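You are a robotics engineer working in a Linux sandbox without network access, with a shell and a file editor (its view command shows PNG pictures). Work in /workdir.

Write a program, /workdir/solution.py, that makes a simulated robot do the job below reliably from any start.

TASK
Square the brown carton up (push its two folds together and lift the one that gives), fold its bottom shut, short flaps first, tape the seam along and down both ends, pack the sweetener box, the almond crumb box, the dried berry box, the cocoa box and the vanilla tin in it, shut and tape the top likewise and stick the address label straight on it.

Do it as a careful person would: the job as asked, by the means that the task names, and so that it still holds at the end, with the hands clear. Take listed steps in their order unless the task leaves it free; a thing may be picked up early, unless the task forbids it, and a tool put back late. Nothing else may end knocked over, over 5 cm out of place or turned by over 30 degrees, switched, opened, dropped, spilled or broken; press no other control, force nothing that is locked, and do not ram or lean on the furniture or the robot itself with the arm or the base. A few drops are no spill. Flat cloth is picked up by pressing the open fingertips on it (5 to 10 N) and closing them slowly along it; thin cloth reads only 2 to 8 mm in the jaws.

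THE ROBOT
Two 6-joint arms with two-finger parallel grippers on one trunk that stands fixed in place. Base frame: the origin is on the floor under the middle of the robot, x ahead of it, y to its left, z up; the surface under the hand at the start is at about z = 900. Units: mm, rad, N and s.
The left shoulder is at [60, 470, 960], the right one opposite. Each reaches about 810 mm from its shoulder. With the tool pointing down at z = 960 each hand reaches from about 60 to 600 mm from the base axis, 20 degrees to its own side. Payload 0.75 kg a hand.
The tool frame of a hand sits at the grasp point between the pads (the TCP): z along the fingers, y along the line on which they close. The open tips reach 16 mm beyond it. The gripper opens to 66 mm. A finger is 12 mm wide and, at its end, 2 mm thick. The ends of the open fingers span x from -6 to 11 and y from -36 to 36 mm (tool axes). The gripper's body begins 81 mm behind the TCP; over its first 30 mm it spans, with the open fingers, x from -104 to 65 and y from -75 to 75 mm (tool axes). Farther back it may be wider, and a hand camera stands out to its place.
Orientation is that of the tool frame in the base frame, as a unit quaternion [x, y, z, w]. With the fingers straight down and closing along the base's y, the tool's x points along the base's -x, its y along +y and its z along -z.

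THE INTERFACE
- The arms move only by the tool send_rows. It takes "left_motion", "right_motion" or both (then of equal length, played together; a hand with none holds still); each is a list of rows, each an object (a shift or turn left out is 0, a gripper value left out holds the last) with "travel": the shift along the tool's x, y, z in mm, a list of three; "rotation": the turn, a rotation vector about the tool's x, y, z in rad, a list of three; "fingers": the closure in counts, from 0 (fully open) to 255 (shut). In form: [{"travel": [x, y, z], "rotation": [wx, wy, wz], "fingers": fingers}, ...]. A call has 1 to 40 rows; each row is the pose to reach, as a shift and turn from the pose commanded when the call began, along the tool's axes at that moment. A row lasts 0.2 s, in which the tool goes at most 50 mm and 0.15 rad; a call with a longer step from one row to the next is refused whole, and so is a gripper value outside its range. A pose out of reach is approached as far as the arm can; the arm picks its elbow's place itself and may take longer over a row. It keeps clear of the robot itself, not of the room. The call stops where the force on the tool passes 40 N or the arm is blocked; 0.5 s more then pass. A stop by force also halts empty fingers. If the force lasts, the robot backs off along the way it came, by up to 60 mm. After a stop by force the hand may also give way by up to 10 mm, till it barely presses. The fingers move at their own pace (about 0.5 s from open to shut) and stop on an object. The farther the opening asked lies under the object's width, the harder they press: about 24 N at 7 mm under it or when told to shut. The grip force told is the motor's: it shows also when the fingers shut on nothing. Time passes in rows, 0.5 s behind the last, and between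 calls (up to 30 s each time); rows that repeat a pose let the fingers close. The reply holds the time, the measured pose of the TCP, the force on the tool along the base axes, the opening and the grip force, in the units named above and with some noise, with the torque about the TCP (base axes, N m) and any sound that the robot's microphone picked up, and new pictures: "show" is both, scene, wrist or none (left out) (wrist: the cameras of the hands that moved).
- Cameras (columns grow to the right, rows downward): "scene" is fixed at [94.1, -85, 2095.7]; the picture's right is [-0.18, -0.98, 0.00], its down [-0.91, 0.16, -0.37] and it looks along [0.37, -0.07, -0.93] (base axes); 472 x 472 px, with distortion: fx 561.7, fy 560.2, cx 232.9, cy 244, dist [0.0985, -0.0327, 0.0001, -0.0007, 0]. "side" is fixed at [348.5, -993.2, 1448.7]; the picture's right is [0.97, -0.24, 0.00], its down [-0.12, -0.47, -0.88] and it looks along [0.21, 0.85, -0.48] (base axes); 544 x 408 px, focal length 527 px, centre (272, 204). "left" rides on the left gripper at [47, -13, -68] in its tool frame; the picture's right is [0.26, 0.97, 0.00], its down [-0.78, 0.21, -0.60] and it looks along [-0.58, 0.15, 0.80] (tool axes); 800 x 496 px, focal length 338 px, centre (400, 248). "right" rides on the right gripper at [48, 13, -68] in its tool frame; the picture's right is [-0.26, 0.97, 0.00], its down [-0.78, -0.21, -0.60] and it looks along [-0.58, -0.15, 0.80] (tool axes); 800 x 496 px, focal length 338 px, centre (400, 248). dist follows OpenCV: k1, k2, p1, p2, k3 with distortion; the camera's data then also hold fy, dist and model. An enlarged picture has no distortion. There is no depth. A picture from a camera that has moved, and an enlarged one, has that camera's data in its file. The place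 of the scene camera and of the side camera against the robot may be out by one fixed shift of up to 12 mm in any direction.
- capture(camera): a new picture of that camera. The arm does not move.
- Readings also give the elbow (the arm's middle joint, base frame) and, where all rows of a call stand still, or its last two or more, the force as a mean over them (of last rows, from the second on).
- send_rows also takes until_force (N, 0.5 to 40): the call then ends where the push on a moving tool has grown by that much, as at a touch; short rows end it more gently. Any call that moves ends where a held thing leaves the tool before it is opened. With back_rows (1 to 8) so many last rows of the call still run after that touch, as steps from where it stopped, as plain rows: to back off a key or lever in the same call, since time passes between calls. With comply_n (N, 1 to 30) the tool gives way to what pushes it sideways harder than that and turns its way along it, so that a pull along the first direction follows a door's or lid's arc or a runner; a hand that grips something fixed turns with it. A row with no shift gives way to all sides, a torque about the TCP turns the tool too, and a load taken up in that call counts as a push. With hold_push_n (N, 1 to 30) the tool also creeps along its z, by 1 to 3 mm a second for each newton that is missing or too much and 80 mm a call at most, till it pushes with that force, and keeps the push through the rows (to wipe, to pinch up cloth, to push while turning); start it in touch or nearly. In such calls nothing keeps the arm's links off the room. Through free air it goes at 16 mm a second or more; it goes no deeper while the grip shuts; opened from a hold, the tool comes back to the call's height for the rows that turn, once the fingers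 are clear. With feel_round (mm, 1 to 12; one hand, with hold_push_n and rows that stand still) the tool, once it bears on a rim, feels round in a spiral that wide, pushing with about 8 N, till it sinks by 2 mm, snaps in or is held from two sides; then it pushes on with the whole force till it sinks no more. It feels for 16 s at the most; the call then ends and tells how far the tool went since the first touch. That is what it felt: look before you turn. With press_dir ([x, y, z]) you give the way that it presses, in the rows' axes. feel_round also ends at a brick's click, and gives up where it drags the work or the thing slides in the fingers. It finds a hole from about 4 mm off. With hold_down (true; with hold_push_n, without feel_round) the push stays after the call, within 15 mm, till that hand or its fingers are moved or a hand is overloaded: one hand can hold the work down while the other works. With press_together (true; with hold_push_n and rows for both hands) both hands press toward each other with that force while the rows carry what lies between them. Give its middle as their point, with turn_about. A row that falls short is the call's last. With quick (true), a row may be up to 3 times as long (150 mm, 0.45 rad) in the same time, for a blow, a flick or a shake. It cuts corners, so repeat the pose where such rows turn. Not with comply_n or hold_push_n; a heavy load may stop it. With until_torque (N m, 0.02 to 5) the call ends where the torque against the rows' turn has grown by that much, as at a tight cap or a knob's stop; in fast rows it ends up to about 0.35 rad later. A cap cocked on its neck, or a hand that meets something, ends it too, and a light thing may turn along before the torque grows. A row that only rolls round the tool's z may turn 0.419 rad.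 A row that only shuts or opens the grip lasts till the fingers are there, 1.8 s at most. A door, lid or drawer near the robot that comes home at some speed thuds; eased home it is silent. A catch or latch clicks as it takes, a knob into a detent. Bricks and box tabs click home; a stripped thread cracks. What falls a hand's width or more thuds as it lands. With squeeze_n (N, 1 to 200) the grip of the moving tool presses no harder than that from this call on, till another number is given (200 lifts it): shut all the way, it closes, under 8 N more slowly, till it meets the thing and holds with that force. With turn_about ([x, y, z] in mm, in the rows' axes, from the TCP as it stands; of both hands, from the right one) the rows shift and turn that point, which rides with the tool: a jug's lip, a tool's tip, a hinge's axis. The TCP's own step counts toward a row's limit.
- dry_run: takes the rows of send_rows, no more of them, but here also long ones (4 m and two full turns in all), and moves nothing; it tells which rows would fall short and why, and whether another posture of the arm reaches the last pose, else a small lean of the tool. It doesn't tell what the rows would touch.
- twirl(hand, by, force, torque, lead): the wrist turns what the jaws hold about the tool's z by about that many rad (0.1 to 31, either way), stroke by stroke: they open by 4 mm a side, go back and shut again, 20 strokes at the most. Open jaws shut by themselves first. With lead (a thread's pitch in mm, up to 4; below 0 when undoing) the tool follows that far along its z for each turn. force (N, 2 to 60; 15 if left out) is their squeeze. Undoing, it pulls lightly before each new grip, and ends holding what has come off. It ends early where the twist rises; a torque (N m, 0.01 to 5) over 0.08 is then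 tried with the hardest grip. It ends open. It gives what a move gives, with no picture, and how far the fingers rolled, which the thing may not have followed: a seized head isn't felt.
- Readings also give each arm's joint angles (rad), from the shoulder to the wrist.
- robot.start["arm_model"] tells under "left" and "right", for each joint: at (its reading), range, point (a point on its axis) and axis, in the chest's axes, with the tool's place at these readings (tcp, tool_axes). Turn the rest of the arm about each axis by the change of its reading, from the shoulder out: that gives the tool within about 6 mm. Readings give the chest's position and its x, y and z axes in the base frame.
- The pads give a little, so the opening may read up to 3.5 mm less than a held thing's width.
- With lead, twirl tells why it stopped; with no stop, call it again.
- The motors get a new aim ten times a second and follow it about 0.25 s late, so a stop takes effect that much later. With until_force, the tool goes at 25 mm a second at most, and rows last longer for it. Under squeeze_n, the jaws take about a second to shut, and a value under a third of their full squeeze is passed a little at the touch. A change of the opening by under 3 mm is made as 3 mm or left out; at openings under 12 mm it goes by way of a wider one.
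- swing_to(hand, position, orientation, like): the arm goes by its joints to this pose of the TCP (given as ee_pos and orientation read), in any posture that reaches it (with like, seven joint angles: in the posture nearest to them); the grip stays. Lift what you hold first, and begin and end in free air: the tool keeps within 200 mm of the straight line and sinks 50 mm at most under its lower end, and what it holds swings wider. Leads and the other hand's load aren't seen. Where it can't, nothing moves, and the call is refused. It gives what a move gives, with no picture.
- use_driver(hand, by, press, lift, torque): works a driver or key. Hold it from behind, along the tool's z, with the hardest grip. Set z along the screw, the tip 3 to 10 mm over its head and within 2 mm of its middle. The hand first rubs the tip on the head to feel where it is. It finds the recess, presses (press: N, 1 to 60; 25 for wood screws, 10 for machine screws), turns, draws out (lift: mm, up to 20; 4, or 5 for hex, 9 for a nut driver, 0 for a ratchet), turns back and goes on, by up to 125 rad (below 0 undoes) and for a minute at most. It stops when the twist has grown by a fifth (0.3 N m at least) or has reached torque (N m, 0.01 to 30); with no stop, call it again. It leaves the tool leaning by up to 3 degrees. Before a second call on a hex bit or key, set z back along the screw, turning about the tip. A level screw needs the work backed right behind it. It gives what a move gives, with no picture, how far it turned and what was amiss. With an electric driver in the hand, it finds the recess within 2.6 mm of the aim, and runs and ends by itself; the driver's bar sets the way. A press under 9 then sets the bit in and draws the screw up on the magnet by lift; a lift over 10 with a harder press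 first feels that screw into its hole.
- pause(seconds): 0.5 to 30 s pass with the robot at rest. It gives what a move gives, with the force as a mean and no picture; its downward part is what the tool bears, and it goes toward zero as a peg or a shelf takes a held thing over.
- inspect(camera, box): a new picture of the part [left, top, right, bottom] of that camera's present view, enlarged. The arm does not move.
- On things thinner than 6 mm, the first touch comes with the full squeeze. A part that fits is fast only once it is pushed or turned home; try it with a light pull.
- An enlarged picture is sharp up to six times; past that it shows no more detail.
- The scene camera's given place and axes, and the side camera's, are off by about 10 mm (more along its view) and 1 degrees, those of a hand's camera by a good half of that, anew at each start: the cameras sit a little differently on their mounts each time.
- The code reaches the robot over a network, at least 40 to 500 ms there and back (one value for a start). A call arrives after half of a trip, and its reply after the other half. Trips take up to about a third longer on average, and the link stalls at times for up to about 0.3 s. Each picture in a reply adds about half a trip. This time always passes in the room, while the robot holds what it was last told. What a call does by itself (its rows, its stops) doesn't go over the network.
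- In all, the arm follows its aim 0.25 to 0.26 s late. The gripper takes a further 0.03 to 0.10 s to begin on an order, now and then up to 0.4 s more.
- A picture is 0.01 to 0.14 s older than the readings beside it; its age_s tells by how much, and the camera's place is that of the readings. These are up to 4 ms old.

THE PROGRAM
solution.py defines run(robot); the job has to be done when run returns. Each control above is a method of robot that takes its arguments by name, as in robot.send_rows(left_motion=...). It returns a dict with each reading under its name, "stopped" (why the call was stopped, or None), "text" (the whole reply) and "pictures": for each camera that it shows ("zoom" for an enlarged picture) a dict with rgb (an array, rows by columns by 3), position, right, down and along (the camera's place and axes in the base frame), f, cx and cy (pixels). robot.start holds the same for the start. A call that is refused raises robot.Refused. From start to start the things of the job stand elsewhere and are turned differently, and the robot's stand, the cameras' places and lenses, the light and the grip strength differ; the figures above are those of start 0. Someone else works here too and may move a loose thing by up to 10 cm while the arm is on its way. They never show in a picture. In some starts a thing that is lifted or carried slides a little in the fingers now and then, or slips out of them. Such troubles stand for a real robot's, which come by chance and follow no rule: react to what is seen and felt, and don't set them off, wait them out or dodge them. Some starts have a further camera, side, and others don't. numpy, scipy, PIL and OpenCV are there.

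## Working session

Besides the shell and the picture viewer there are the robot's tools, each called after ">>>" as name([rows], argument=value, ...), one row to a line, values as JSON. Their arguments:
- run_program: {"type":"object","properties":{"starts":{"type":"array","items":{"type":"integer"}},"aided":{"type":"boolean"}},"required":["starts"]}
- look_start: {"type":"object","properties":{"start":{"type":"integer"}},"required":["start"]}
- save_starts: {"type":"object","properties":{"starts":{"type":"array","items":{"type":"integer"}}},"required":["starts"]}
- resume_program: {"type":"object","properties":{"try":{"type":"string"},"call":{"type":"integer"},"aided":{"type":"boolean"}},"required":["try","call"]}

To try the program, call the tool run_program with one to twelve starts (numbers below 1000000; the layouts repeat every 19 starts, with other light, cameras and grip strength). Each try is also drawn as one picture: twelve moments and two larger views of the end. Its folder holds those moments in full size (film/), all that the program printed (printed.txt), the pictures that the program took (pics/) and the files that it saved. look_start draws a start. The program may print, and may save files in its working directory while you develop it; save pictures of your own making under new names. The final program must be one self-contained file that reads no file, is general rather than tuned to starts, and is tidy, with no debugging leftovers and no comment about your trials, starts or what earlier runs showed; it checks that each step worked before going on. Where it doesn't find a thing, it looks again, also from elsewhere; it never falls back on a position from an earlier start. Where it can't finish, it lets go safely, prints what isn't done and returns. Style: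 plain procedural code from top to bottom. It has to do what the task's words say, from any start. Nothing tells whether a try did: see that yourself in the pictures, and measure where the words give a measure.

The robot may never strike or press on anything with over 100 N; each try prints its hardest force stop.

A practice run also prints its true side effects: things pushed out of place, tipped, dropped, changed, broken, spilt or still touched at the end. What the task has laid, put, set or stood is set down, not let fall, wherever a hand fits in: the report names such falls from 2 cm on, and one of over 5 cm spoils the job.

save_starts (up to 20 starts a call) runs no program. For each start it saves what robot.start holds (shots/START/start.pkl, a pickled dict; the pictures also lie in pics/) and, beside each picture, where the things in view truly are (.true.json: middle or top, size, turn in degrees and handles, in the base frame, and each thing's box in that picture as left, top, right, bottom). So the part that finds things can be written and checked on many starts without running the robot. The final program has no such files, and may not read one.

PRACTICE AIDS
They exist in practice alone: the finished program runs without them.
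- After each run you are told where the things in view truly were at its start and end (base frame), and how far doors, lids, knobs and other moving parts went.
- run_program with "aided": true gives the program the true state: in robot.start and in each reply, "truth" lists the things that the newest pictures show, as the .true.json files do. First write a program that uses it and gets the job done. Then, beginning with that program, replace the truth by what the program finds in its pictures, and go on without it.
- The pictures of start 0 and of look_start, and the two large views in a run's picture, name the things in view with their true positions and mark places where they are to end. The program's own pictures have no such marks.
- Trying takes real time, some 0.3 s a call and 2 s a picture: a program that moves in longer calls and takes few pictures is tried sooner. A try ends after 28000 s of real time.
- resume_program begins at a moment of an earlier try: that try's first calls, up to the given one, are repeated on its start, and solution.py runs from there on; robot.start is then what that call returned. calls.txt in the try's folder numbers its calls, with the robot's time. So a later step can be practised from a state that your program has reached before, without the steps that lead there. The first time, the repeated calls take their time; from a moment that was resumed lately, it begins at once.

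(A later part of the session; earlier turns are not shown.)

>>> run_program(starts=[0,7,1], aided=true)

```text
start 0: the program ran to its end; ended at 48 s after 20 calls; force stops 0; side effects: none; picture: runs/054_start0/film.png
truly, at the start (base frame, mm): brown carton middle [514.0, -238.0, 902.0], turned -83.0 degrees; sweetener box middle [610.0, 70.0, 932.0], turned -90.0 degrees; brown carton inside top [473.0, -243.0, 976.0], turned -83.0 degrees; almond crumb box middle [610.0, -10.0, 932.0], turned -90.0 degrees; dried berry box middle [435.0, 125.0, 931.0], turned -90.0 degrees; cocoa box middle [435.0, 215.0, 931.0], turned -90.0 degrees; vanilla tin middle [450.0, 30.0, 934.0], turned -90.0 degrees; address label middle [571.0, 200.0, 989.0], turned -90.0 degrees; brown carton left bottom flap middle [430.0, -216.0, 908.0], turned to 0.0 degrees (shut 90.0, open 0.0); brown carton front bottom flap middle [430.0, -248.0, 902.0], turned to 0.0 degrees (shut 90.0, open 0.0); brown carton left wall middle [511.0, -206.0, 908.0], turned to 2.0 degrees (shut 90.0, open 0.0); brown carton back bottom flap middle [447.0, -392.0, 911.0], turned to 0.0 degrees (shut 90.0, open 0.0); brown carton left top flap middle [591.0, -197.0, 908.0], turned to 0.0 degrees (shut 90.0, open 0.0); brown carton right bottom flap middle [455.0, -424.0, 904.0], turned to -0.0 degrees (shut 90.0, open 0.0); brown carton front top flap middle [599.0, -228.0, 902.0], turned to 0.0 degrees (shut 90.0, open 0.0); brown carton back wall middle [531.0, -382.0, 911.0], turned to 178.0 degrees (shut 90.0, open 0.0)
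truly, at the end (base frame, mm): sweetener box middle [610.0, 70.0, 932.0], turned -90.0 degrees; almond crumb box middle [610.0, -10.0, 932.0], turned -90.0 degrees; dried berry box middle [435.0, 125.0, 931.0], turned -90.0 degrees; cocoa box middle [435.0, 215.0, 931.0], turned -90.0 degrees; vanilla tin middle [450.0, 30.0, 934.0], turned -90.0 degrees; address label middle [571.0, 200.0, 989.0], turned -90.0 degrees; red tape gun middle [518.0, -576.0, 929.0], turned -4.0 degrees
truly, parts that move: brown carton left bottom flap turns from 90 (shut) to 0 (open) degrees: 0 at the start, 0 to 0 on the way, 0 at the end; brown carton front bottom flap turns from 90 (shut) to 0 (open) degrees: 0 at the start, 0 to 0 on the way, 0 at the end; brown carton left wall turns from 90 (shut) to 0 (open) degrees: 2 at the start, 2 to 2 on the way, 2 at the end; brown carton back bottom flap turns from 90 (shut) to 0 (open) degrees: 0 at the start, -8.2 to 0 on the way, -0 at the end; brown carton left top flap turns from 90 (shut) to 0 (open) degrees: 0 at the start, -0.7 to 0 on the way, -0.7 at the end; brown carton right bottom flap turns from 90 (shut) to 0 (open) degrees: -0 at the start, -0 to 8.2 on the way, 0.3 at the end; brown carton front top flap turns from 90 (shut) to 0 (open) degrees: 0 at the start, 0 to 0.8 on the way, 0.8 at the end; brown carton back wall turns from 90 (shut) to 0 (open) degrees: 178 at the start, 178 to 178 on the way, 178 at the end
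FAILED the right hand cannot reach [-184. -389. 1036.]

start 7: the program ran to its end; ended at 110 s after 43 calls; force stops 0; side effects: none; picture: runs/054_start7/film.png
truly, at the start (base frame, mm): brown carton middle [412.0, -304.0, 902.0], turned -60.0 degrees; sweetener box middle [560.0, 20.0, 932.0], turned -90.0 degrees; brown carton inside top [375.0, -325.0, 976.0], turned -60.0 degrees; almond crumb box middle [560.0, -60.0, 932.0], turned -90.0 degrees; dried berry box middle [385.0, 75.0, 931.0], turned -90.0 degrees; cocoa box middle [385.0, 165.0, 931.0], turned -90.0 degrees; vanilla tin middle [400.0, -20.0, 934.0], turned -90.0 degrees; address label middle [521.0, 150.0, 989.0], turned -90.0 degrees; brown carton left bottom flap middle [325.0, -316.0, 908.0], turned to 0.0 degrees (shut 90.0, open 0.0); brown carton left wall middle [395.0, -276.0, 908.0], turned to 2.0 degrees (shut 90.0, open 0.0); brown carton front bottom flap middle [338.0, -346.0, 902.0], turned to 0.0 degrees (shut 90.0, open 0.0); brown carton left top flap middle [466.0, -235.0, 908.0], turned to 0.0 degrees (shut 90.0, open 0.0); beater middle [656.0, 659.0, 1045.0], turned 1.0 degrees; brown carton front top flap middle [486.0, -262.0, 902.0], turned to 0.0 degrees (shut 90.0, open 0.0); brown carton back bottom flap middle [409.0, -472.0, 911.0], turned to 0.0 degrees (shut 90.0, open 0.0); brown carton back wall middle [483.0, -430.0, 911.0], turned to 178.0 degrees (shut 90.0, open 0.0)
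truly, at the end (base frame, mm): sweetener box middle [560.0, 20.0, 932.0], turned -90.0 degrees; brown carton inside top [274.0, -274.0, 976.0], turned -77.0 degrees; almond crumb box middle [560.0, -60.0, 932.0], turned -90.0 degrees; dried berry box middle [385.0, 75.0, 931.0], turned -90.0 degrees; cocoa box middle [385.0, 165.0, 931.0], turned -90.0 degrees; vanilla tin middle [400.0, -20.0, 934.0], turned -90.0 degrees; address label middle [521.0, 150.0, 989.0], turned -90.0 degrees; brown carton right bottom flap middle [277.0, -456.0, 904.0], turned to -0.0 degrees (shut 90.0, open 0.0); brown carton back bottom flap middle [266.0, -425.0, 911.0], turned to 0.0 degrees (shut 90.0, open 0.0); brown carton back wall middle [349.0, -406.0, 911.0], turned to 178.0 degrees (shut 90.0, open 0.0); red tape gun middle [469.0, -619.0, 929.0], turned 4.0 degrees; brown carton front bottom flap middle [232.0, -284.0, 902.0], turned to 0.0 degrees (shut 90.0, open 0.0); brown carton back top flap middle [431.0, -386.0, 910.0], turned to 0.5 degrees (shut 90.0, open 0.0)
truly, parts that move: brown carton left bottom flap turns from 90 (shut) to 0 (open) degrees: 0 at the start, 0 to 0 on the way, 0 at the end; brown carton left wall turns from 90 (shut) to 0 (open) degrees: 2 at the start, 2 to 2 on the way, 2 at the end; brown carton front bottom flap turns from 90 (shut) to 0 (open) degrees: 0 at the start, 0 to 0 on the way, 0 at the end; brown carton left top flap turns from 90 (shut) to 0 (open) degrees: 0 at the start, 0 to 0 on the way, 0 at the end; brown carton front top flap turns from 90 (shut) to 0 (open) degrees: 0 at the start, 0 to 0 on the way, 0 at the end; brown carton back bottom flap turns from 90 (shut) to 0 (open) degrees: 0 at the start, 0 to 0 on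 the way, 0 at the end; brown carton back wall turns from 90 (shut) to 0 (open) degrees: 178 at the start, 178 to 178 on the way, 178 at the end; brown carton right bottom flap turns from 90 (shut) to 0 (open) degrees: -0 at the start, -0 to -0 on the way, -0 at the end
FAILED the upper layer of the flat carton could not be pinched

start 1: the program ran to its end; ended at 108 s after 47 calls; force stops 0; side effects: none; picture: runs/054_start1/film.png
truly, at the start (base frame, mm): brown carton middle [464.0, -244.0, 902.0], turned -109.0 degrees; sweetener box middle [560.0, 20.0, 932.0], turned -90.0 degrees; brown carton inside top [424.0, -230.0, 976.0], turned -109.0 degrees; almond crumb box middle [560.0, -60.0, 932.0], turned -90.0 degrees; dried berry box middle [385.0, 75.0, 931.0], turned -90.0 degrees; cocoa box middle [385.0, 165.0, 931.0], turned -90.0 degrees; vanilla tin middle [400.0, -20.0, 934.0], turned -90.0 degrees; address label middle [521.0, 150.0, 989.0], turned -90.0 degrees; brown carton left bottom flap middle [398.0, -187.0, 908.0], turned to 0.0 degrees (shut 90.0, open 0.0); brown carton front bottom flap middle [383.0, -216.0, 902.0], turned to 0.0 degrees (shut 90.0, open 0.0); brown carton left wall middle [474.0, -213.0, 908.0], turned to 2.0 degrees (shut 90.0, open 0.0); brown carton back bottom flap middle [336.0, -353.0, 911.0], turned to 0.0 degrees (shut 90.0, open 0.0); brown carton right bottom flap middle [329.0, -385.0, 904.0], turned to -0.0 degrees (shut 90.0, open 0.0); brown carton back wall middle [416.0, -381.0, 911.0], turned to 178.0 degrees (shut 90.0, open 0.0); beater middle [656.0, 659.0, 1045.0], turned 1.0 degrees; back left ring key middle [644.0, 459.0, 903.0], slid to -0.0 (shut 0.0, open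 2.0)
truly, at the end (base frame, mm): brown carton middle [325.0, -251.0, 902.0], turned -94.0 degrees; sweetener box middle [560.0, 20.0, 932.0], turned -90.0 degrees; brown carton inside top [283.0, -248.0, 976.0], turned -94.0 degrees; almond crumb box middle [560.0, -60.0, 932.0], turned -90.0 degrees; dried berry box middle [385.0, 75.0, 931.0], turned -90.0 degrees; cocoa box middle [385.0, 165.0, 931.0], turned -90.0 degrees; vanilla tin middle [400.0, -20.0, 934.0], turned -90.0 degrees; address label middle [521.0, 150.0, 989.0], turned -90.0 degrees; brown carton right bottom flap middle [233.0, -423.0, 905.0], turned to 0.9 degrees (shut 90.0, open 0.0); brown carton back bottom flap middle [231.0, -390.0, 911.0], turned to -1.1 degrees (shut 90.0, open 0.0); brown carton back wall middle [316.0, -395.0, 911.0], turned to 178.0 degrees (shut 90.0, open 0.0); brown carton back top flap middle [401.0, -401.0, 911.0], turned to -0.6 degrees (shut 90.0, open 0.0); red tape gun middle [464.0, -630.0, 929.0], turned 4.0 degrees; brown carton front bottom flap middle [240.0, -245.0, 902.0], turned to -0.2 degrees (shut 90.0, open 0.0)
truly, parts that move: brown carton left bottom flap turns from 90 (shut) to 0 (open) degrees: 0 at the start, 0 to 0.4 on the way, 0.4 at the end; brown carton front bottom flap turns from 90 (shut) to 0 (open) degrees: 0 at the start, -0.2 to 0 on the way, -0.2 at the end; brown carton left wall turns from 90 (shut) to 0 (open) degrees: 2 at the start, 2 to 2 on the way, 2 at the end; brown carton back bottom flap turns from 90 (shut) to 0 (open) degrees: 0 at the start, -9.4 to 0.2 on the way, -1.1 at the end; brown carton right bottom flap turns from 90 (shut) to 0 (open) degrees: -0 at the start, -0 to 9.3 on the way, 0.9 at the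 end; brown carton back wall turns from 90 (shut) to 0 (open) degrees: 178 at the start, 178 to 178 on the way, 178 at the end; back left ring key slides from 0 (shut) to 2 (open) mm: -0 at the start, -0 to -0 on the way, -0 at the end; brown carton back top flap turns from 90 (shut) to 0 (open) degrees: 0 at the start, -2.2 to 0.4 on the way, -0.6 at the end
FAILED the upper layer of the flat carton could not be pinched
```

```bash
cd /workdir; for s in 0 7 1; do echo == $s; cut -c1-110 runs/054_start$s/log.txt | head -60; done
```

```text
== 0
9 behind r [ 664. -310.  905.] lag [ 0.5 -1.8  8.4] rot 0.8 F [ 4  1 12] w 65.5
10 pulled r [ 530. -312.  905.] lag [ 0.8 -3.  -3.1] rot 0.3 F [10  2 -1] w 66.0
    10  C[ 391 -232  902] y-87 t0 Bw=178 Lw=2 Rw=2
15 under 27 r [ 325. -387.  903.] lag [-0.   0.2 -0.7] rot 0.4 F [-3 -3  0] w 66.0
    15  C[ 393 -231  902] y-86 t0 Bw=178 Rw=2
16 pair r [ 327. -387.  943.] lag [2.4 0.3 4. ] rot 1.0 F [ 0  0 -4] w 15.1
    16  C[ 405 -226  925] y-85 t12 Bb=-8 Bw=178 Rb=8 Rw=2
  HEARD 20 thud
  REACH right [-183.7 -389.1 1036. ] [ 74.2 -26.4 -61.6] 475 from [-0.6 -0.7  1.8  0.   1.8 -0.1] to [2.8 0.3 
FAILED the right hand cannot reach [-184. -389. 1036.]
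== 7
8 behind r [ 630. -365.  904.] lag [2.  0.4 7. ] rot 0.6 F [ 3  0 12] w 65.6
9 pulled r [ 481. -368.  906.] lag [ 1.9 -2.8 -0.8] rot 0.5 F [9 1 0] w 66.0
    9  C[ 315 -265  902] y-76 t0 Bw=178 Lw=2
  SHORT 13 ["right hand out of reach, approached as far as the arm can: row 5 (row 5: the arm would meet the r
14 under 27 r [ 276. -428.  964.] lag [-3.5  0.8 59.8] rot 0.5 F [-4 -3 -2] w 66.0
    14  C[ 315 -265  902] y-77 t0 Bw=178 Lw=2
15 pair r [ 277. -428. 1001.] lag [-2.2  0.8 62.4] rot 0.5 F [ 0  0 -4] w 0.0
    15  C[ 315 -265  902] y-77 t0 Bw=178 Lw=2
  SHORT 21 ["right hand out of reach, approached as far as the arm can: row 8 (row 8: the arm would meet the r
22 under 27 r [ 271. -429.  971.] lag [-3.8  0.6 67.3] rot 0.6 F [-3 -3 -2] w 65.6
    22  C[ 315 -265  902] y-77 t0 Bw=178 Lw=2
23 pair r [ 272. -430. 1009.] lag [-3.  -0.7 70. ] rot 0.5 F [ 0  0 -5] w 0.0
    23  C[ 315 -265  902] y-77 t0 Bw=178 Lw=2
30 under 27 r [ 277. -430.  971.] lag [-3.3  0.3 66.5] rot 0.7 F [-3 -3 -3] w 66.0
    30  C[ 315 -265  902] y-77 t0 Bw=178 Lw=2
31 pair r [ 278. -431. 1009.] lag [-2.7 -1.  70.3] rot 0.6 F [ 1  0 -5] w 0.0
    31  C[ 315 -265  902] y-77 t0 Bw=178 Lw=2
38 under 27 r [ 273. -431.  971.] lag [-3.7 -0.2 67.2] rot 0.8 F [-4 -3 -2] w 65.6
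    38  C[ 315 -265  902] y-77 t0 Bw=178 Lw=2
39 pair r [ 274. -430. 1010.] lag [-3.1  0.5 70.9] rot 0.7 F [-1  0 -5] w 0.0
    39  C[ 315 -265  902] y-77 t0 Bw=178 Lw=2
FAILED the upper layer of the flat carton could not be pinched
== 1
9 behind r [ 597. -310.  904.] lag [1.2 1.4 6.8] rot 0.7 F [ 3  0 10] w 65.9
10 pulled r [ 481. -312.  906.] lag [ 1.7 -0.7 -0.6] rot 0.2 F [9 3 0] w 65.9
    10  C[ 354 -245  902] y-96 t0 Bw=178 Lw=2
15 under 27 r [ 262. -389.  904.] lag [-0.8 -0.3 -0.4] rot 0.5 F [-2 -5  0] w 65.9
    15  C[ 353 -245  902] y-96 t0 Bw=178 Lw=2
16 pair r [ 265. -388.  944.] lag [ 2.2 -0.   5.3] rot 1.2 F [ 0 -1 -1] w 16.0
    16  C[ 362 -244  923] y-96 t10 Bb=-9 Bt=-2 Bw=178 Ft=3 Lw=2 Rb=9
  SHORT 22 ["right hand out of reach, approached as far as the arm can: row 8 (row 8: the arm would meet the r
  SHORT 23 ["right hand out of reach, approached as far as the arm can: row 1 (row 1: the arm would meet the r
  SHORT 24 ["right hand out of reach, approached as far as the arm can: row 1 (row 1: the arm would meet the r
  SHORT 25 ["right hand out of reach, approached as far as the arm can: row 1 (row 1: the arm would meet the r
26 under 27 r [ 224. -403.  917.] lag [-2.  -0.2 13.1] rot 0.5 F [-2  1  0] w 65.9
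    26  C[ 312 -257  902] y-95 t0 Bw=178 Lw=2
27 pair r [ 226. -400.  953.] lag [ 0.7  2.6 14.2] rot 0.7 F [ 0  0 -4] w 13.8
    27  C[ 329 -252  923] y-93 t11 Bb=-8 Bw=178 Ft=2 Lw=2 Rb=8
34 under 27 r [ 233. -397.  947.] lag [-5.3  1.8 43.2] rot 2.1 F [-2 -3  0] w 65.9
    34  C[ 325 -251  902] y-94 t0 Bw=178 Lw=2
35 pair r [ 234. -394.  984.] lag [-4.6  4.4 45.1] rot 1.5 F [-1  0 -6] w 0.0
    35  C[ 325 -251  902] y-94 t0 Bw=178 Lw=2
42 under 27 r [ 233. -397.  949.] lag [-4.6  1.1 44.8] rot 2.2 F [-2 -1  0] w 65.9
    42  C[ 325 -251  902] y-94 t0 Bw=178 Lw=2
43 pair r [ 233. -395.  984.] lag [-4.6  2.9 45.3] rot 1.4 F [ 1 -1 -4] w 0.0
    43  C[ 325 -251  902] y-94 t0 Bw=178 Lw=2
FAILED the upper layer of the flat carton could not be pinched
```

```bash
cd /workdir && ls -la src dev && wc -l src/*.py dev/*.py && cat src/a_base.py
```

```text
dev:
total 192
drwxr-xr-x 2 agent agent  4096 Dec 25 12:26 .
drwxr-xr-x 8 agent agent  4096 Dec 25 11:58 ..
-rw-r--r-- 1 agent agent   636 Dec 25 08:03 c16.py
-rw-r--r-- 1 agent agent   358 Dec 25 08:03 cams.py
-rw-r--r-- 1 agent agent  3058 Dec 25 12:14 devlib.py
-rw-r--r-- 1 agent agent  4243 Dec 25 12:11 dry.py
-rw-r--r-- 1 agent agent   748 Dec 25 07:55 e1.py
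-rw-r--r-- 1 agent agent   668 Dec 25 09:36 e10.py
-rw-r--r-- 1 agent agent   722 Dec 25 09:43 e11.py
-rw-r--r-- 1 agent agent  1202 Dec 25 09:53 e12.py
-rw-r--r-- 1 agent agent   180 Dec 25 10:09 e13.py
-rw-r--r-- 1 agent agent   127 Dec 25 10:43 e14.py
-rw-r--r-- 1 agent agent   965 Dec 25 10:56 e15.py
-rw-r--r-- 1 agent agent   614 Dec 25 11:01 e16.py
-rw-r--r-- 1 agent agent   625 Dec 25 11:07 e17.py
-rw-r--r-- 1 agent agent   708 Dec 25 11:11 e18.py
-rw-r--r-- 1 agent agent  1174 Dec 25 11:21 e19.py
-rw-r--r-- 1 agent agent   842 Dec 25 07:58 e2.py
-rw-r--r-- 1 agent agent   634 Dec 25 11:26 e20.py
-rw-r--r-- 1 agent agent  1062 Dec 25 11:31 e21.py
-rw-r--r-- 1 agent agent   882 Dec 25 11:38 e22.py
-rw-r--r-- 1 agent agent   870 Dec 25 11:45 e23.py
-rw-r--r-- 1 agent agent   968 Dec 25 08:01 e3.py
-rw-r--r-- 1 agent agent   576 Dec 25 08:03 e4.py
-rw-r--r-- 1 agent agent  1713 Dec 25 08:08 e5.py
-rw-r--r-- 1 agent agent  1375 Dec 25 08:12 e6.py
-rw-r--r-- 1 agent agent   980 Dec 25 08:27 e7.py
-rw-r--r-- 1 agent agent  1162 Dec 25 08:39 e8.py
-rw-r--r-- 1 agent agent  1244 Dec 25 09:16 e9.py
-rw-r--r-- 1 agent agent   657 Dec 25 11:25 fit_k.py
-rw-r--r-- 1 agent agent  1301 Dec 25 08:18 fit_sag.py
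-rw-r--r-- 1 agent agent  1623 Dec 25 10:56 g0.py
-rw-r--r-- 1 agent agent  3760 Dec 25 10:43 g1.py
-rw-r--r-- 1 agent agent  1119 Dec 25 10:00 hm.py
-rw-r--r-- 1 agent agent   885 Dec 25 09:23 k1.py
-rw-r--r-- 1 agent agent 11993 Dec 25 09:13 lib.py
-rw-r--r-- 1 agent agent  6597 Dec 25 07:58 lib0.py
-rwxr-xr-x 1 agent agent   772 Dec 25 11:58 mk.py
-rwxr-xr-x 1 agent agent    55 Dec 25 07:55 mk.sh
-rw-r--r-- 1 agent agent  1030 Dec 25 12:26 orth2.py
-rw-r--r-- 1 agent agent   993 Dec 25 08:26 ortho.py
-rw-r--r-- 1 agent agent   307 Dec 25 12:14 r1.py
-rw-r--r-- 1 agent agent  1299 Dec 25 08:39 sim.py
-rw-r--r-- 1 agent agent  1781 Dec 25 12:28 truth.py

src:
total 44
drwxr-xr-x 2 agent agent  4096 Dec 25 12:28 .
drwxr-xr-x 8 agent agent  4096 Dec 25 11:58 ..
-rw-r--r-- 1 agent agent 12736 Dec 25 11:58 a_base.py
-rw-r--r-- 1 agent agent  2942 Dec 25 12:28 b_world.py
-rw-r--r-- 1 agent agent 13786 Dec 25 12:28 d_steps.py
  358 src/a_base.py
   64 src/b_world.py
  330 src/d_steps.py
    4 dev/c16.py
    7 dev/cams.py
   55 dev/devlib.py
   67 dev/dry.py
   13 dev/e1.py
   13 dev/e10.py
   13 dev/e11.py
   21 dev/e12.py
    7 dev/e13.py
    4 dev/e14.py
   17 dev/e15.py
    9 dev/e16.py
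   13 dev/e17.py
   13 dev/e18.py
   21 dev/e19.py
   16 dev/e2.py
   13 dev/e20.py
   19 dev/e21.py
   13 dev/e22.py
   11 dev/e23.py
   18 dev/e3.py
   12 dev/e4.py
   33 dev/e5.py
   29 dev/e6.py
   20 dev/e7.py
   23 dev/e8.py
   21 dev/e9.py
   15 dev/fit_k.py
   22 dev/fit_sag.py
   31 dev/g0.py
   50 dev/g1.py
   15 dev/hm.py
   12 dev/k1.py
  240 dev/lib.py
  147 dev/lib0.py
   11 dev/mk.py
   17 dev/orth2.py
   16 dev/ortho.py
   10 dev/r1.py
   28 dev/sim.py
   33 dev/truth.py
 1904 total
"""Makes up the brown carton, packs it, tapes it and labels it.

Units are mm, degrees and seconds; joint angles are in rad.
A frame is (origin, axes). The carton's frame has its origin on the table under the
carton's middle, and the axes: across (away from the robot), along (to the left), up.
A hand's pose is (point between the fingertips, tool axes[, opening of the jaws]).
"""
import itertools

import cv2
import numpy as np
from scipy.optimize import least_squares
from scipy.spatial.transform import Rotation

S = {}  # the robot, its last readings and what is known of the scene


class Failed(Exception):
    """A step could not be done."""


# ---------------------------------------------------------------- geometry

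def vec(*a):
    return np.array(a if len(a) > 1 else a[0], float)


X, Y, UP = np.eye(3)
norm = np.linalg.norm


def unit(v):
    return v / norm(v)


def sin(deg):
    return np.sin(np.radians(deg))


def cos(deg):
    return np.cos(np.radians(deg))


def rx(deg):
    c, s = cos(deg), sin(deg)
    return vec([1, 0, 0], [0, c, -s], [0, s, c])


def ry(deg):
    c, s = cos(deg), sin(deg)
    return vec([c, 0, s], [0, 1, 0], [-s, 0, c])


def rz(deg):
    c, s = cos(deg), sin(deg)
    return vec([c, -s, 0], [s, c, 0], [0, 0, 1])


def rot(v):
    return Rotation.from_rotvec(v).as_matrix()


def rotvec(R):
    return Rotation.from_matrix(R).as_rotvec()


def heading(v):
    return np.degrees(np.arctan2(v[1], v[0]))


def wrap(deg, period=360):
    return (deg + period / 2) % period - period / 2


def aim(azimuth, dip, roll=0):
    """Tool axes for fingers that point that way; at roll 0 the jaws close level."""
    return rz(azimuth) @ ry(90 + dip) @ rz(roll)


def at(frame, *local):
    return frame[0] + frame[1] @ vec(*local)


def local(frame, p):
    return (p - frame[0]) @ frame[1]


# ---------------------------------------------------------------- the arms

SHOULDER = {'left': vec(60, 470, 960), 'right': vec(60, -470, 960)}
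MIRROR = {'left': -1, 'right': 1}
UPPER_ARM, FOREARM, HAND, ELBOW_OFFSET = 305.94, 300.0, 216.0, 0.1974
TIP = 16.0       # fingertips beyond the TCP
REACH = 595.0    # shoulder to wrist
OPEN = 66.0
Q_LOW = vec(-3.02, -1.78, 0.06, -3.02, 0.03, -3.02)
Q_HIGH = vec(3.02, 1.19, 3.07, 3.02, 2.17, 3.02)
FRICTION = vec(.0045, .008, .008, .0024, .003, .005)  # how far each joint trails its command


def forward(hand, q):
    """Fingertips, tool axes, elbow and wrist for six joint angles."""
    d, m = np.degrees(q), MIRROR[hand]
    base = rz(m * d[0])
    fore = base @ ry(d[1] + d[2])
    R = fore @ rz(m * d[3]) @ ry(d[4]) @ rz(m * d[5])
    elbow = SHOULDER[hand] + base @ ry(np.degrees(q[1] + ELBOW_OFFSET))[:, 2] * UPPER_ARM
    wrist = elbow + fore[:, 2] * FOREARM
    return wrist + R[:, 2] * HAND, R, elbow, wrist


def inverse(hand, p, R):
    """Joint angles for a pose, or None."""
    d, m = p - R[:, 2] * HAND - SHOULDER[hand], MIRROR[hand]
    far = norm(d)
    if not 60 < far < UPPER_ARM + FOREARM - 1:
        return None
    turn, lean = np.arctan2(d[1], d[0]), np.arccos(d[2] / far)
    a = np.arccos((UPPER_ARM**2 + far**2 - FOREARM**2) / (2 * UPPER_ARM * far))
    b = np.arccos((FOREARM**2 + far**2 - UPPER_ARM**2) / (2 * FOREARM * far))
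    M = (rz(np.degrees(turn)) @ ry(np.degrees(lean + b))).T @ R
    q = vec(m * turn, lean - a - ELBOW_OFFSET, a + b + ELBOW_OFFSET,
            m * np.arctan2(M[1, 2], M[0, 2]), np.arccos(np.clip(M[2, 2], -1, 1)),
            m * np.arctan2(M[2, 1], -M[2, 0]))
    return q if (q > Q_LOW).all() and (q < Q_HIGH).all() else None


def stretch(hand, p, R):
    return norm(p - R[:, 2] * HAND - SHOULDER[hand])


def reachable(hand, p, R, *_):
    return stretch(hand, p, R) <= REACH and inverse(hand, p, R) is not None


def within_reach(hand, p, R):
    """The tool axes, leaned about the fingertips as far as the arm's length demands."""
    if stretch(hand, p, R) <= REACH:
        return R
    d = p - SHOULDER[hand]
    allowed = np.arccos(np.clip((d @ d + HAND**2 - REACH**2) / (2 * HAND * norm(d)), -1, 1))
    return rot(unit(np.cross(R[:, 2], d)) * (np.arccos(R[:, 2] @ unit(d)) - allowed)) @ R


def sag(hand, q):
    """How far the joints give under the arm's own weight."""
    _, R, elbow, wrist = forward(hand, q)
    out = vec(np.cos(q[0]), MIRROR[hand] * np.sin(q[0]), 0)
    upper, fore = (elbow - SHOULDER[hand]) @ out / 300, (wrist - elbow) @ out / 300
    tool, moment = R[:, 2] @ out, np.cross(UP, R[:, 2])
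    pitch_axis = R @ rz(-MIRROR[hand] * np.degrees(q[5]))[:, 1]
    return vec(0, .0164 * upper + .0097 * fore + .0047 * tool, .011 * fore - .002 * tool,
               .015 * MIRROR[hand] * moment @ unit(wrist - elbow), .005 * moment @ pitch_axis, 0)


# ---------------------------------------------------------------- clearance

def hand_points(hand, opening):
    """Points on the hand's surface (x, y, z from the fingertips, radius) in tool axes."""
    points = []
    for side in (-1, 1):
        for back in (0, 12, 24, 36, 52, 68):
            wide, thick = 6 + .34 * back, 2 + .36 * back
            points += [(x, side * (opening / 2 + y), -back, 0)
                       for x in (-wide, 0, wide) for y in (0, thick)]
    points += [(x, y, z, 0) for x in (-22, 22) for y in range(-75, 76, 15) for z in (-94, -124)]
    points += [(x, y, z, 0) for x in (-104, -80, -55) for y in (-22, 0, 22) for z in (-114, -156)]
    points += [(55, 15 * MIRROR[hand], -92, 16), (35, 15 * MIRROR[hand], -102, 8)]
    return vec(points + [(0, 0, z, 35) for z in (-151, -181, -216)])


def block(centre, axes, size):
    return vec(centre), axes, vec(size) / 2


def distance(points, thing):
    centre, axes, half = thing
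    d = np.abs((points[:, :3] - centre) @ axes) - half
    return (norm(np.maximum(d, 0), axis=1) + np.minimum(d.max(1), 0) - points[:, 3]).min()


def clearance(hand, p, R, opening, things):
    """The least distance between the hand in that pose and some blocks."""
    points = hand_points(hand, opening)
    points[:, :3] = p + points[:, :3] @ R.T
    return min((distance(points, t) for t in things), default=99.)


# ---------------------------------------------------------------- motion

def note(reply):
    """Keeps the readings of a reply, and what was heard."""
    S['calls'] += 1  #D
    S['read'].update(reply)
    S['heard'] += [word.strip() for word in (reply.get('heard') or '').split(',') if word]
    dev_note(reply)  #D
    return reply


def where(hand):
    R = Rotation.from_quat(S['read'][hand + '_orientation']).as_matrix()
    return vec(S['read'][hand + '_ee_pos']) + R[:, 2] * TIP, R


def width(hand):
    return S['read'][hand + '_grip_width']


def goal(hand):
    return S[hand]['goal']


def lag(hand):
    """From where the fingertips are told to be to where they are."""
    return where(hand)[0] - goal(hand)[0]


def restart_arm(hand, stopped):
    """Takes the arm's state from its readings."""
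    q = np.delete(vec(S['read'][hand + '_joint angles']), 2)
    sent = where(hand) if stopped else forward(hand, q - sag(hand, q))[:2]
    opening = S[hand]['goal'][2] if hand in S else width(hand)
    S[hand] = {'goal': (*where(hand), opening), 'sent': sent, 'q': q,
               'slack': np.zeros(6), 'trim': np.zeros(6)}


def between(a, b, t):
    """The pose at the share t of the way from a to b."""
    return (a[0] + (b[0] - a[0]) * t, a[1] @ rot(rotvec(a[1].T @ b[1]) * t), a[2] + (b[2] - a[2]) * t)


def rows_needed(a, b, speed, spin):
    turn = np.degrees(norm(rotvec(a[1].T @ b[1])))
    return max(1, int(np.ceil(max(norm(b[0] - a[0]) / speed, turn / spin) - 1e-6)))


def commands(hand, path, keep_trim):
    """What to tell the arm so that it follows the path despite sag and friction."""
    arm, out = dict(S[hand]), []
    for p, R, opening in path:
        if not keep_trim:
            moved = norm(p - arm['goal'][0]) / 200 + norm(rotvec(R.T @ arm['goal'][1]))
            arm['trim'] = arm['trim'] * np.exp(-moved)
        R = within_reach(hand, p, R)
        aimed = p + arm['trim'][:3]
        q = inverse(hand, aimed, within_reach(hand, aimed, rot(arm['trim'][3:]) @ R))
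        if q is None or np.abs(q - arm['q']).max() > 1.2:
            dev_reach(hand, p, R, q, arm['q'])  #D
            raise Failed(f'the {hand} hand cannot reach {p.round()}')
        arm['slack'] = np.clip(arm['slack'] + 2 * (q - arm['q']) / FRICTION, -1, 1)
        arm['q'], arm['goal'] = q, (p, R, opening)
        tip, axes = forward(hand, q - sag(hand, q) + FRICTION * arm['slack'])[:2]
        out.append((tip, axes, opening))
    return out, arm


def row(start, pose):
    tcp, tcp0 = pose[0] - pose[1][:, 2] * TIP, start[0] - start[1][:, 2] * TIP
    return {'travel': ((tcp - tcp0) @ start[1]).tolist(),
            'rotation': rotvec(start[1].T @ pose[1]).tolist(),
            'fingers': int(round(255 * (1 - np.clip(pose[2] / OPEN, 0, 1))))}


def play(paths, keep_trim=False):
    """Runs equally long lists of poses, one for each moving hand. False if the arm was stopped."""
    planned = {h: commands(h, path, keep_trim) for h, path in paths.items()}
    dev_path(paths)  #D
    poses = {h: [(*S[h]['sent'], planned[h][0][0][2])] for h in paths}
    for step in zip(*(planned[h][0] for h in paths)):
        n = max(rows_needed(poses[h][-1], pose, 46, 8.4) for h, pose in zip(paths, step))
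        for h, pose in zip(paths, step):
            last = poses[h][-1]
            poses[h] += [between(last, pose, k / n) for k in range(1, n + 1)]
    total = len(poses[h]) - 1
    done, size = 0, int(np.ceil(total / np.ceil(total / 40)))
    while done < total:
        end = min(total, done + size)
        for h in paths:
            for k in range(done + 1, end + 1):
                if norm(rotvec(poses[h][done][1].T @ poses[h][k][1])) > 2.8:
                    end = min(end, k - 1)
        motion = {h + '_motion': [row(poses[h][done], pose) for pose in poses[h][done + 1:end + 1]]
                  for h in paths}
        done = end
        for h in paths:
            S[h] = {**planned[h][1], 'sent': poses[h][end][:2]}
        if note(S['robot'].send_rows(**motion)).get('stopped'):
            for h in paths:
                restart_arm(h, True)
            return False
    return True


def move(speed=30, spin=7, keep_trim=False, **ways):
    """Moves hands together through a pose or a list of poses, at mm and degrees a row."""
    ways = {h: way if isinstance(way, list) else [way] for h, way in ways.items()}
    paths, last = {h: [] for h in ways}, {h: goal(h) for h in ways}
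    for i in range(max(map(len, ways.values()))):
        to = {h: (*way[min(i, len(way) - 1)], last[h][2])[:3] for h, way in ways.items()}
        n = max(rows_needed(last[h], to[h], speed, spin) for h in ways)
        for h in ways:
            paths[h] += [between(last[h], to[h], k / n) for k in range(1, n + 1)]
        last = to
    return play(paths, keep_trim)


def shifted(hand, offset):
    p, R, opening = goal(hand)
    return p + offset, R, opening


def jaws(hand, opening):
    """Opens or shuts the jaws and gives the width that they come to."""
    play({hand: [(*goal(hand)[:2], opening)]}, True)
    return width(hand)


def wait(seconds):
    note(S['robot'].pause(seconds=seconds))


def settle(*hands, within=1.2):
    """Trims the commands until free hands are where they are told to be."""
    for _ in range(3):
        off = [h for h in hands if within < norm(lag(h)) < 15]
        if not off:
            return
        for h in off:
            error = np.concatenate([lag(h), rotvec(where(h)[1] @ goal(h)[1].T)])
            S[h]['trim'] = S[h]['trim'] - 0.8 * error
        play({h: [goal(h)] for h in off}, True)


def lower_until_stopped(hand, most, step=7):
    """Lowers a hand until it stays behind its command, and gives its fingertips' height."""
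    for _ in range(int(np.ceil(most / step))):
        move(speed=3.5, keep_trim=True, **{hand: shifted(hand, -step * UP)})
        if lag(hand)[2] > 4.5:
            return where(hand)[0][2]
    raise Failed(f'the {hand} hand met nothing below it')


def joint_path(hand, pose):
    """Poses on the way to one far off, with the joints turning evenly."""
    p, R, opening = (*pose, goal(hand)[2])[:3]
    q0, q1 = S[hand]['q'], inverse(hand, p, within_reach(hand, p, R))
    if q1 is None:
        dev_reach(hand, p, R, q1, q0)  #D
        raise Failed(f'the {hand} hand cannot reach {p.round()}')
    n = int(np.abs(q1 - q0).max() / 0.15) + 2
    return [(*forward(hand, q0 + (q1 - q0) * k / n)[:2], opening) for k in range(1, n + 1)]


def swing(speed=44, **poses):
    """Brings hands to far poses through free air."""
    return move(speed=speed, spin=8.2, **{h: joint_path(h, pose) for h, pose in poses.items()})
```

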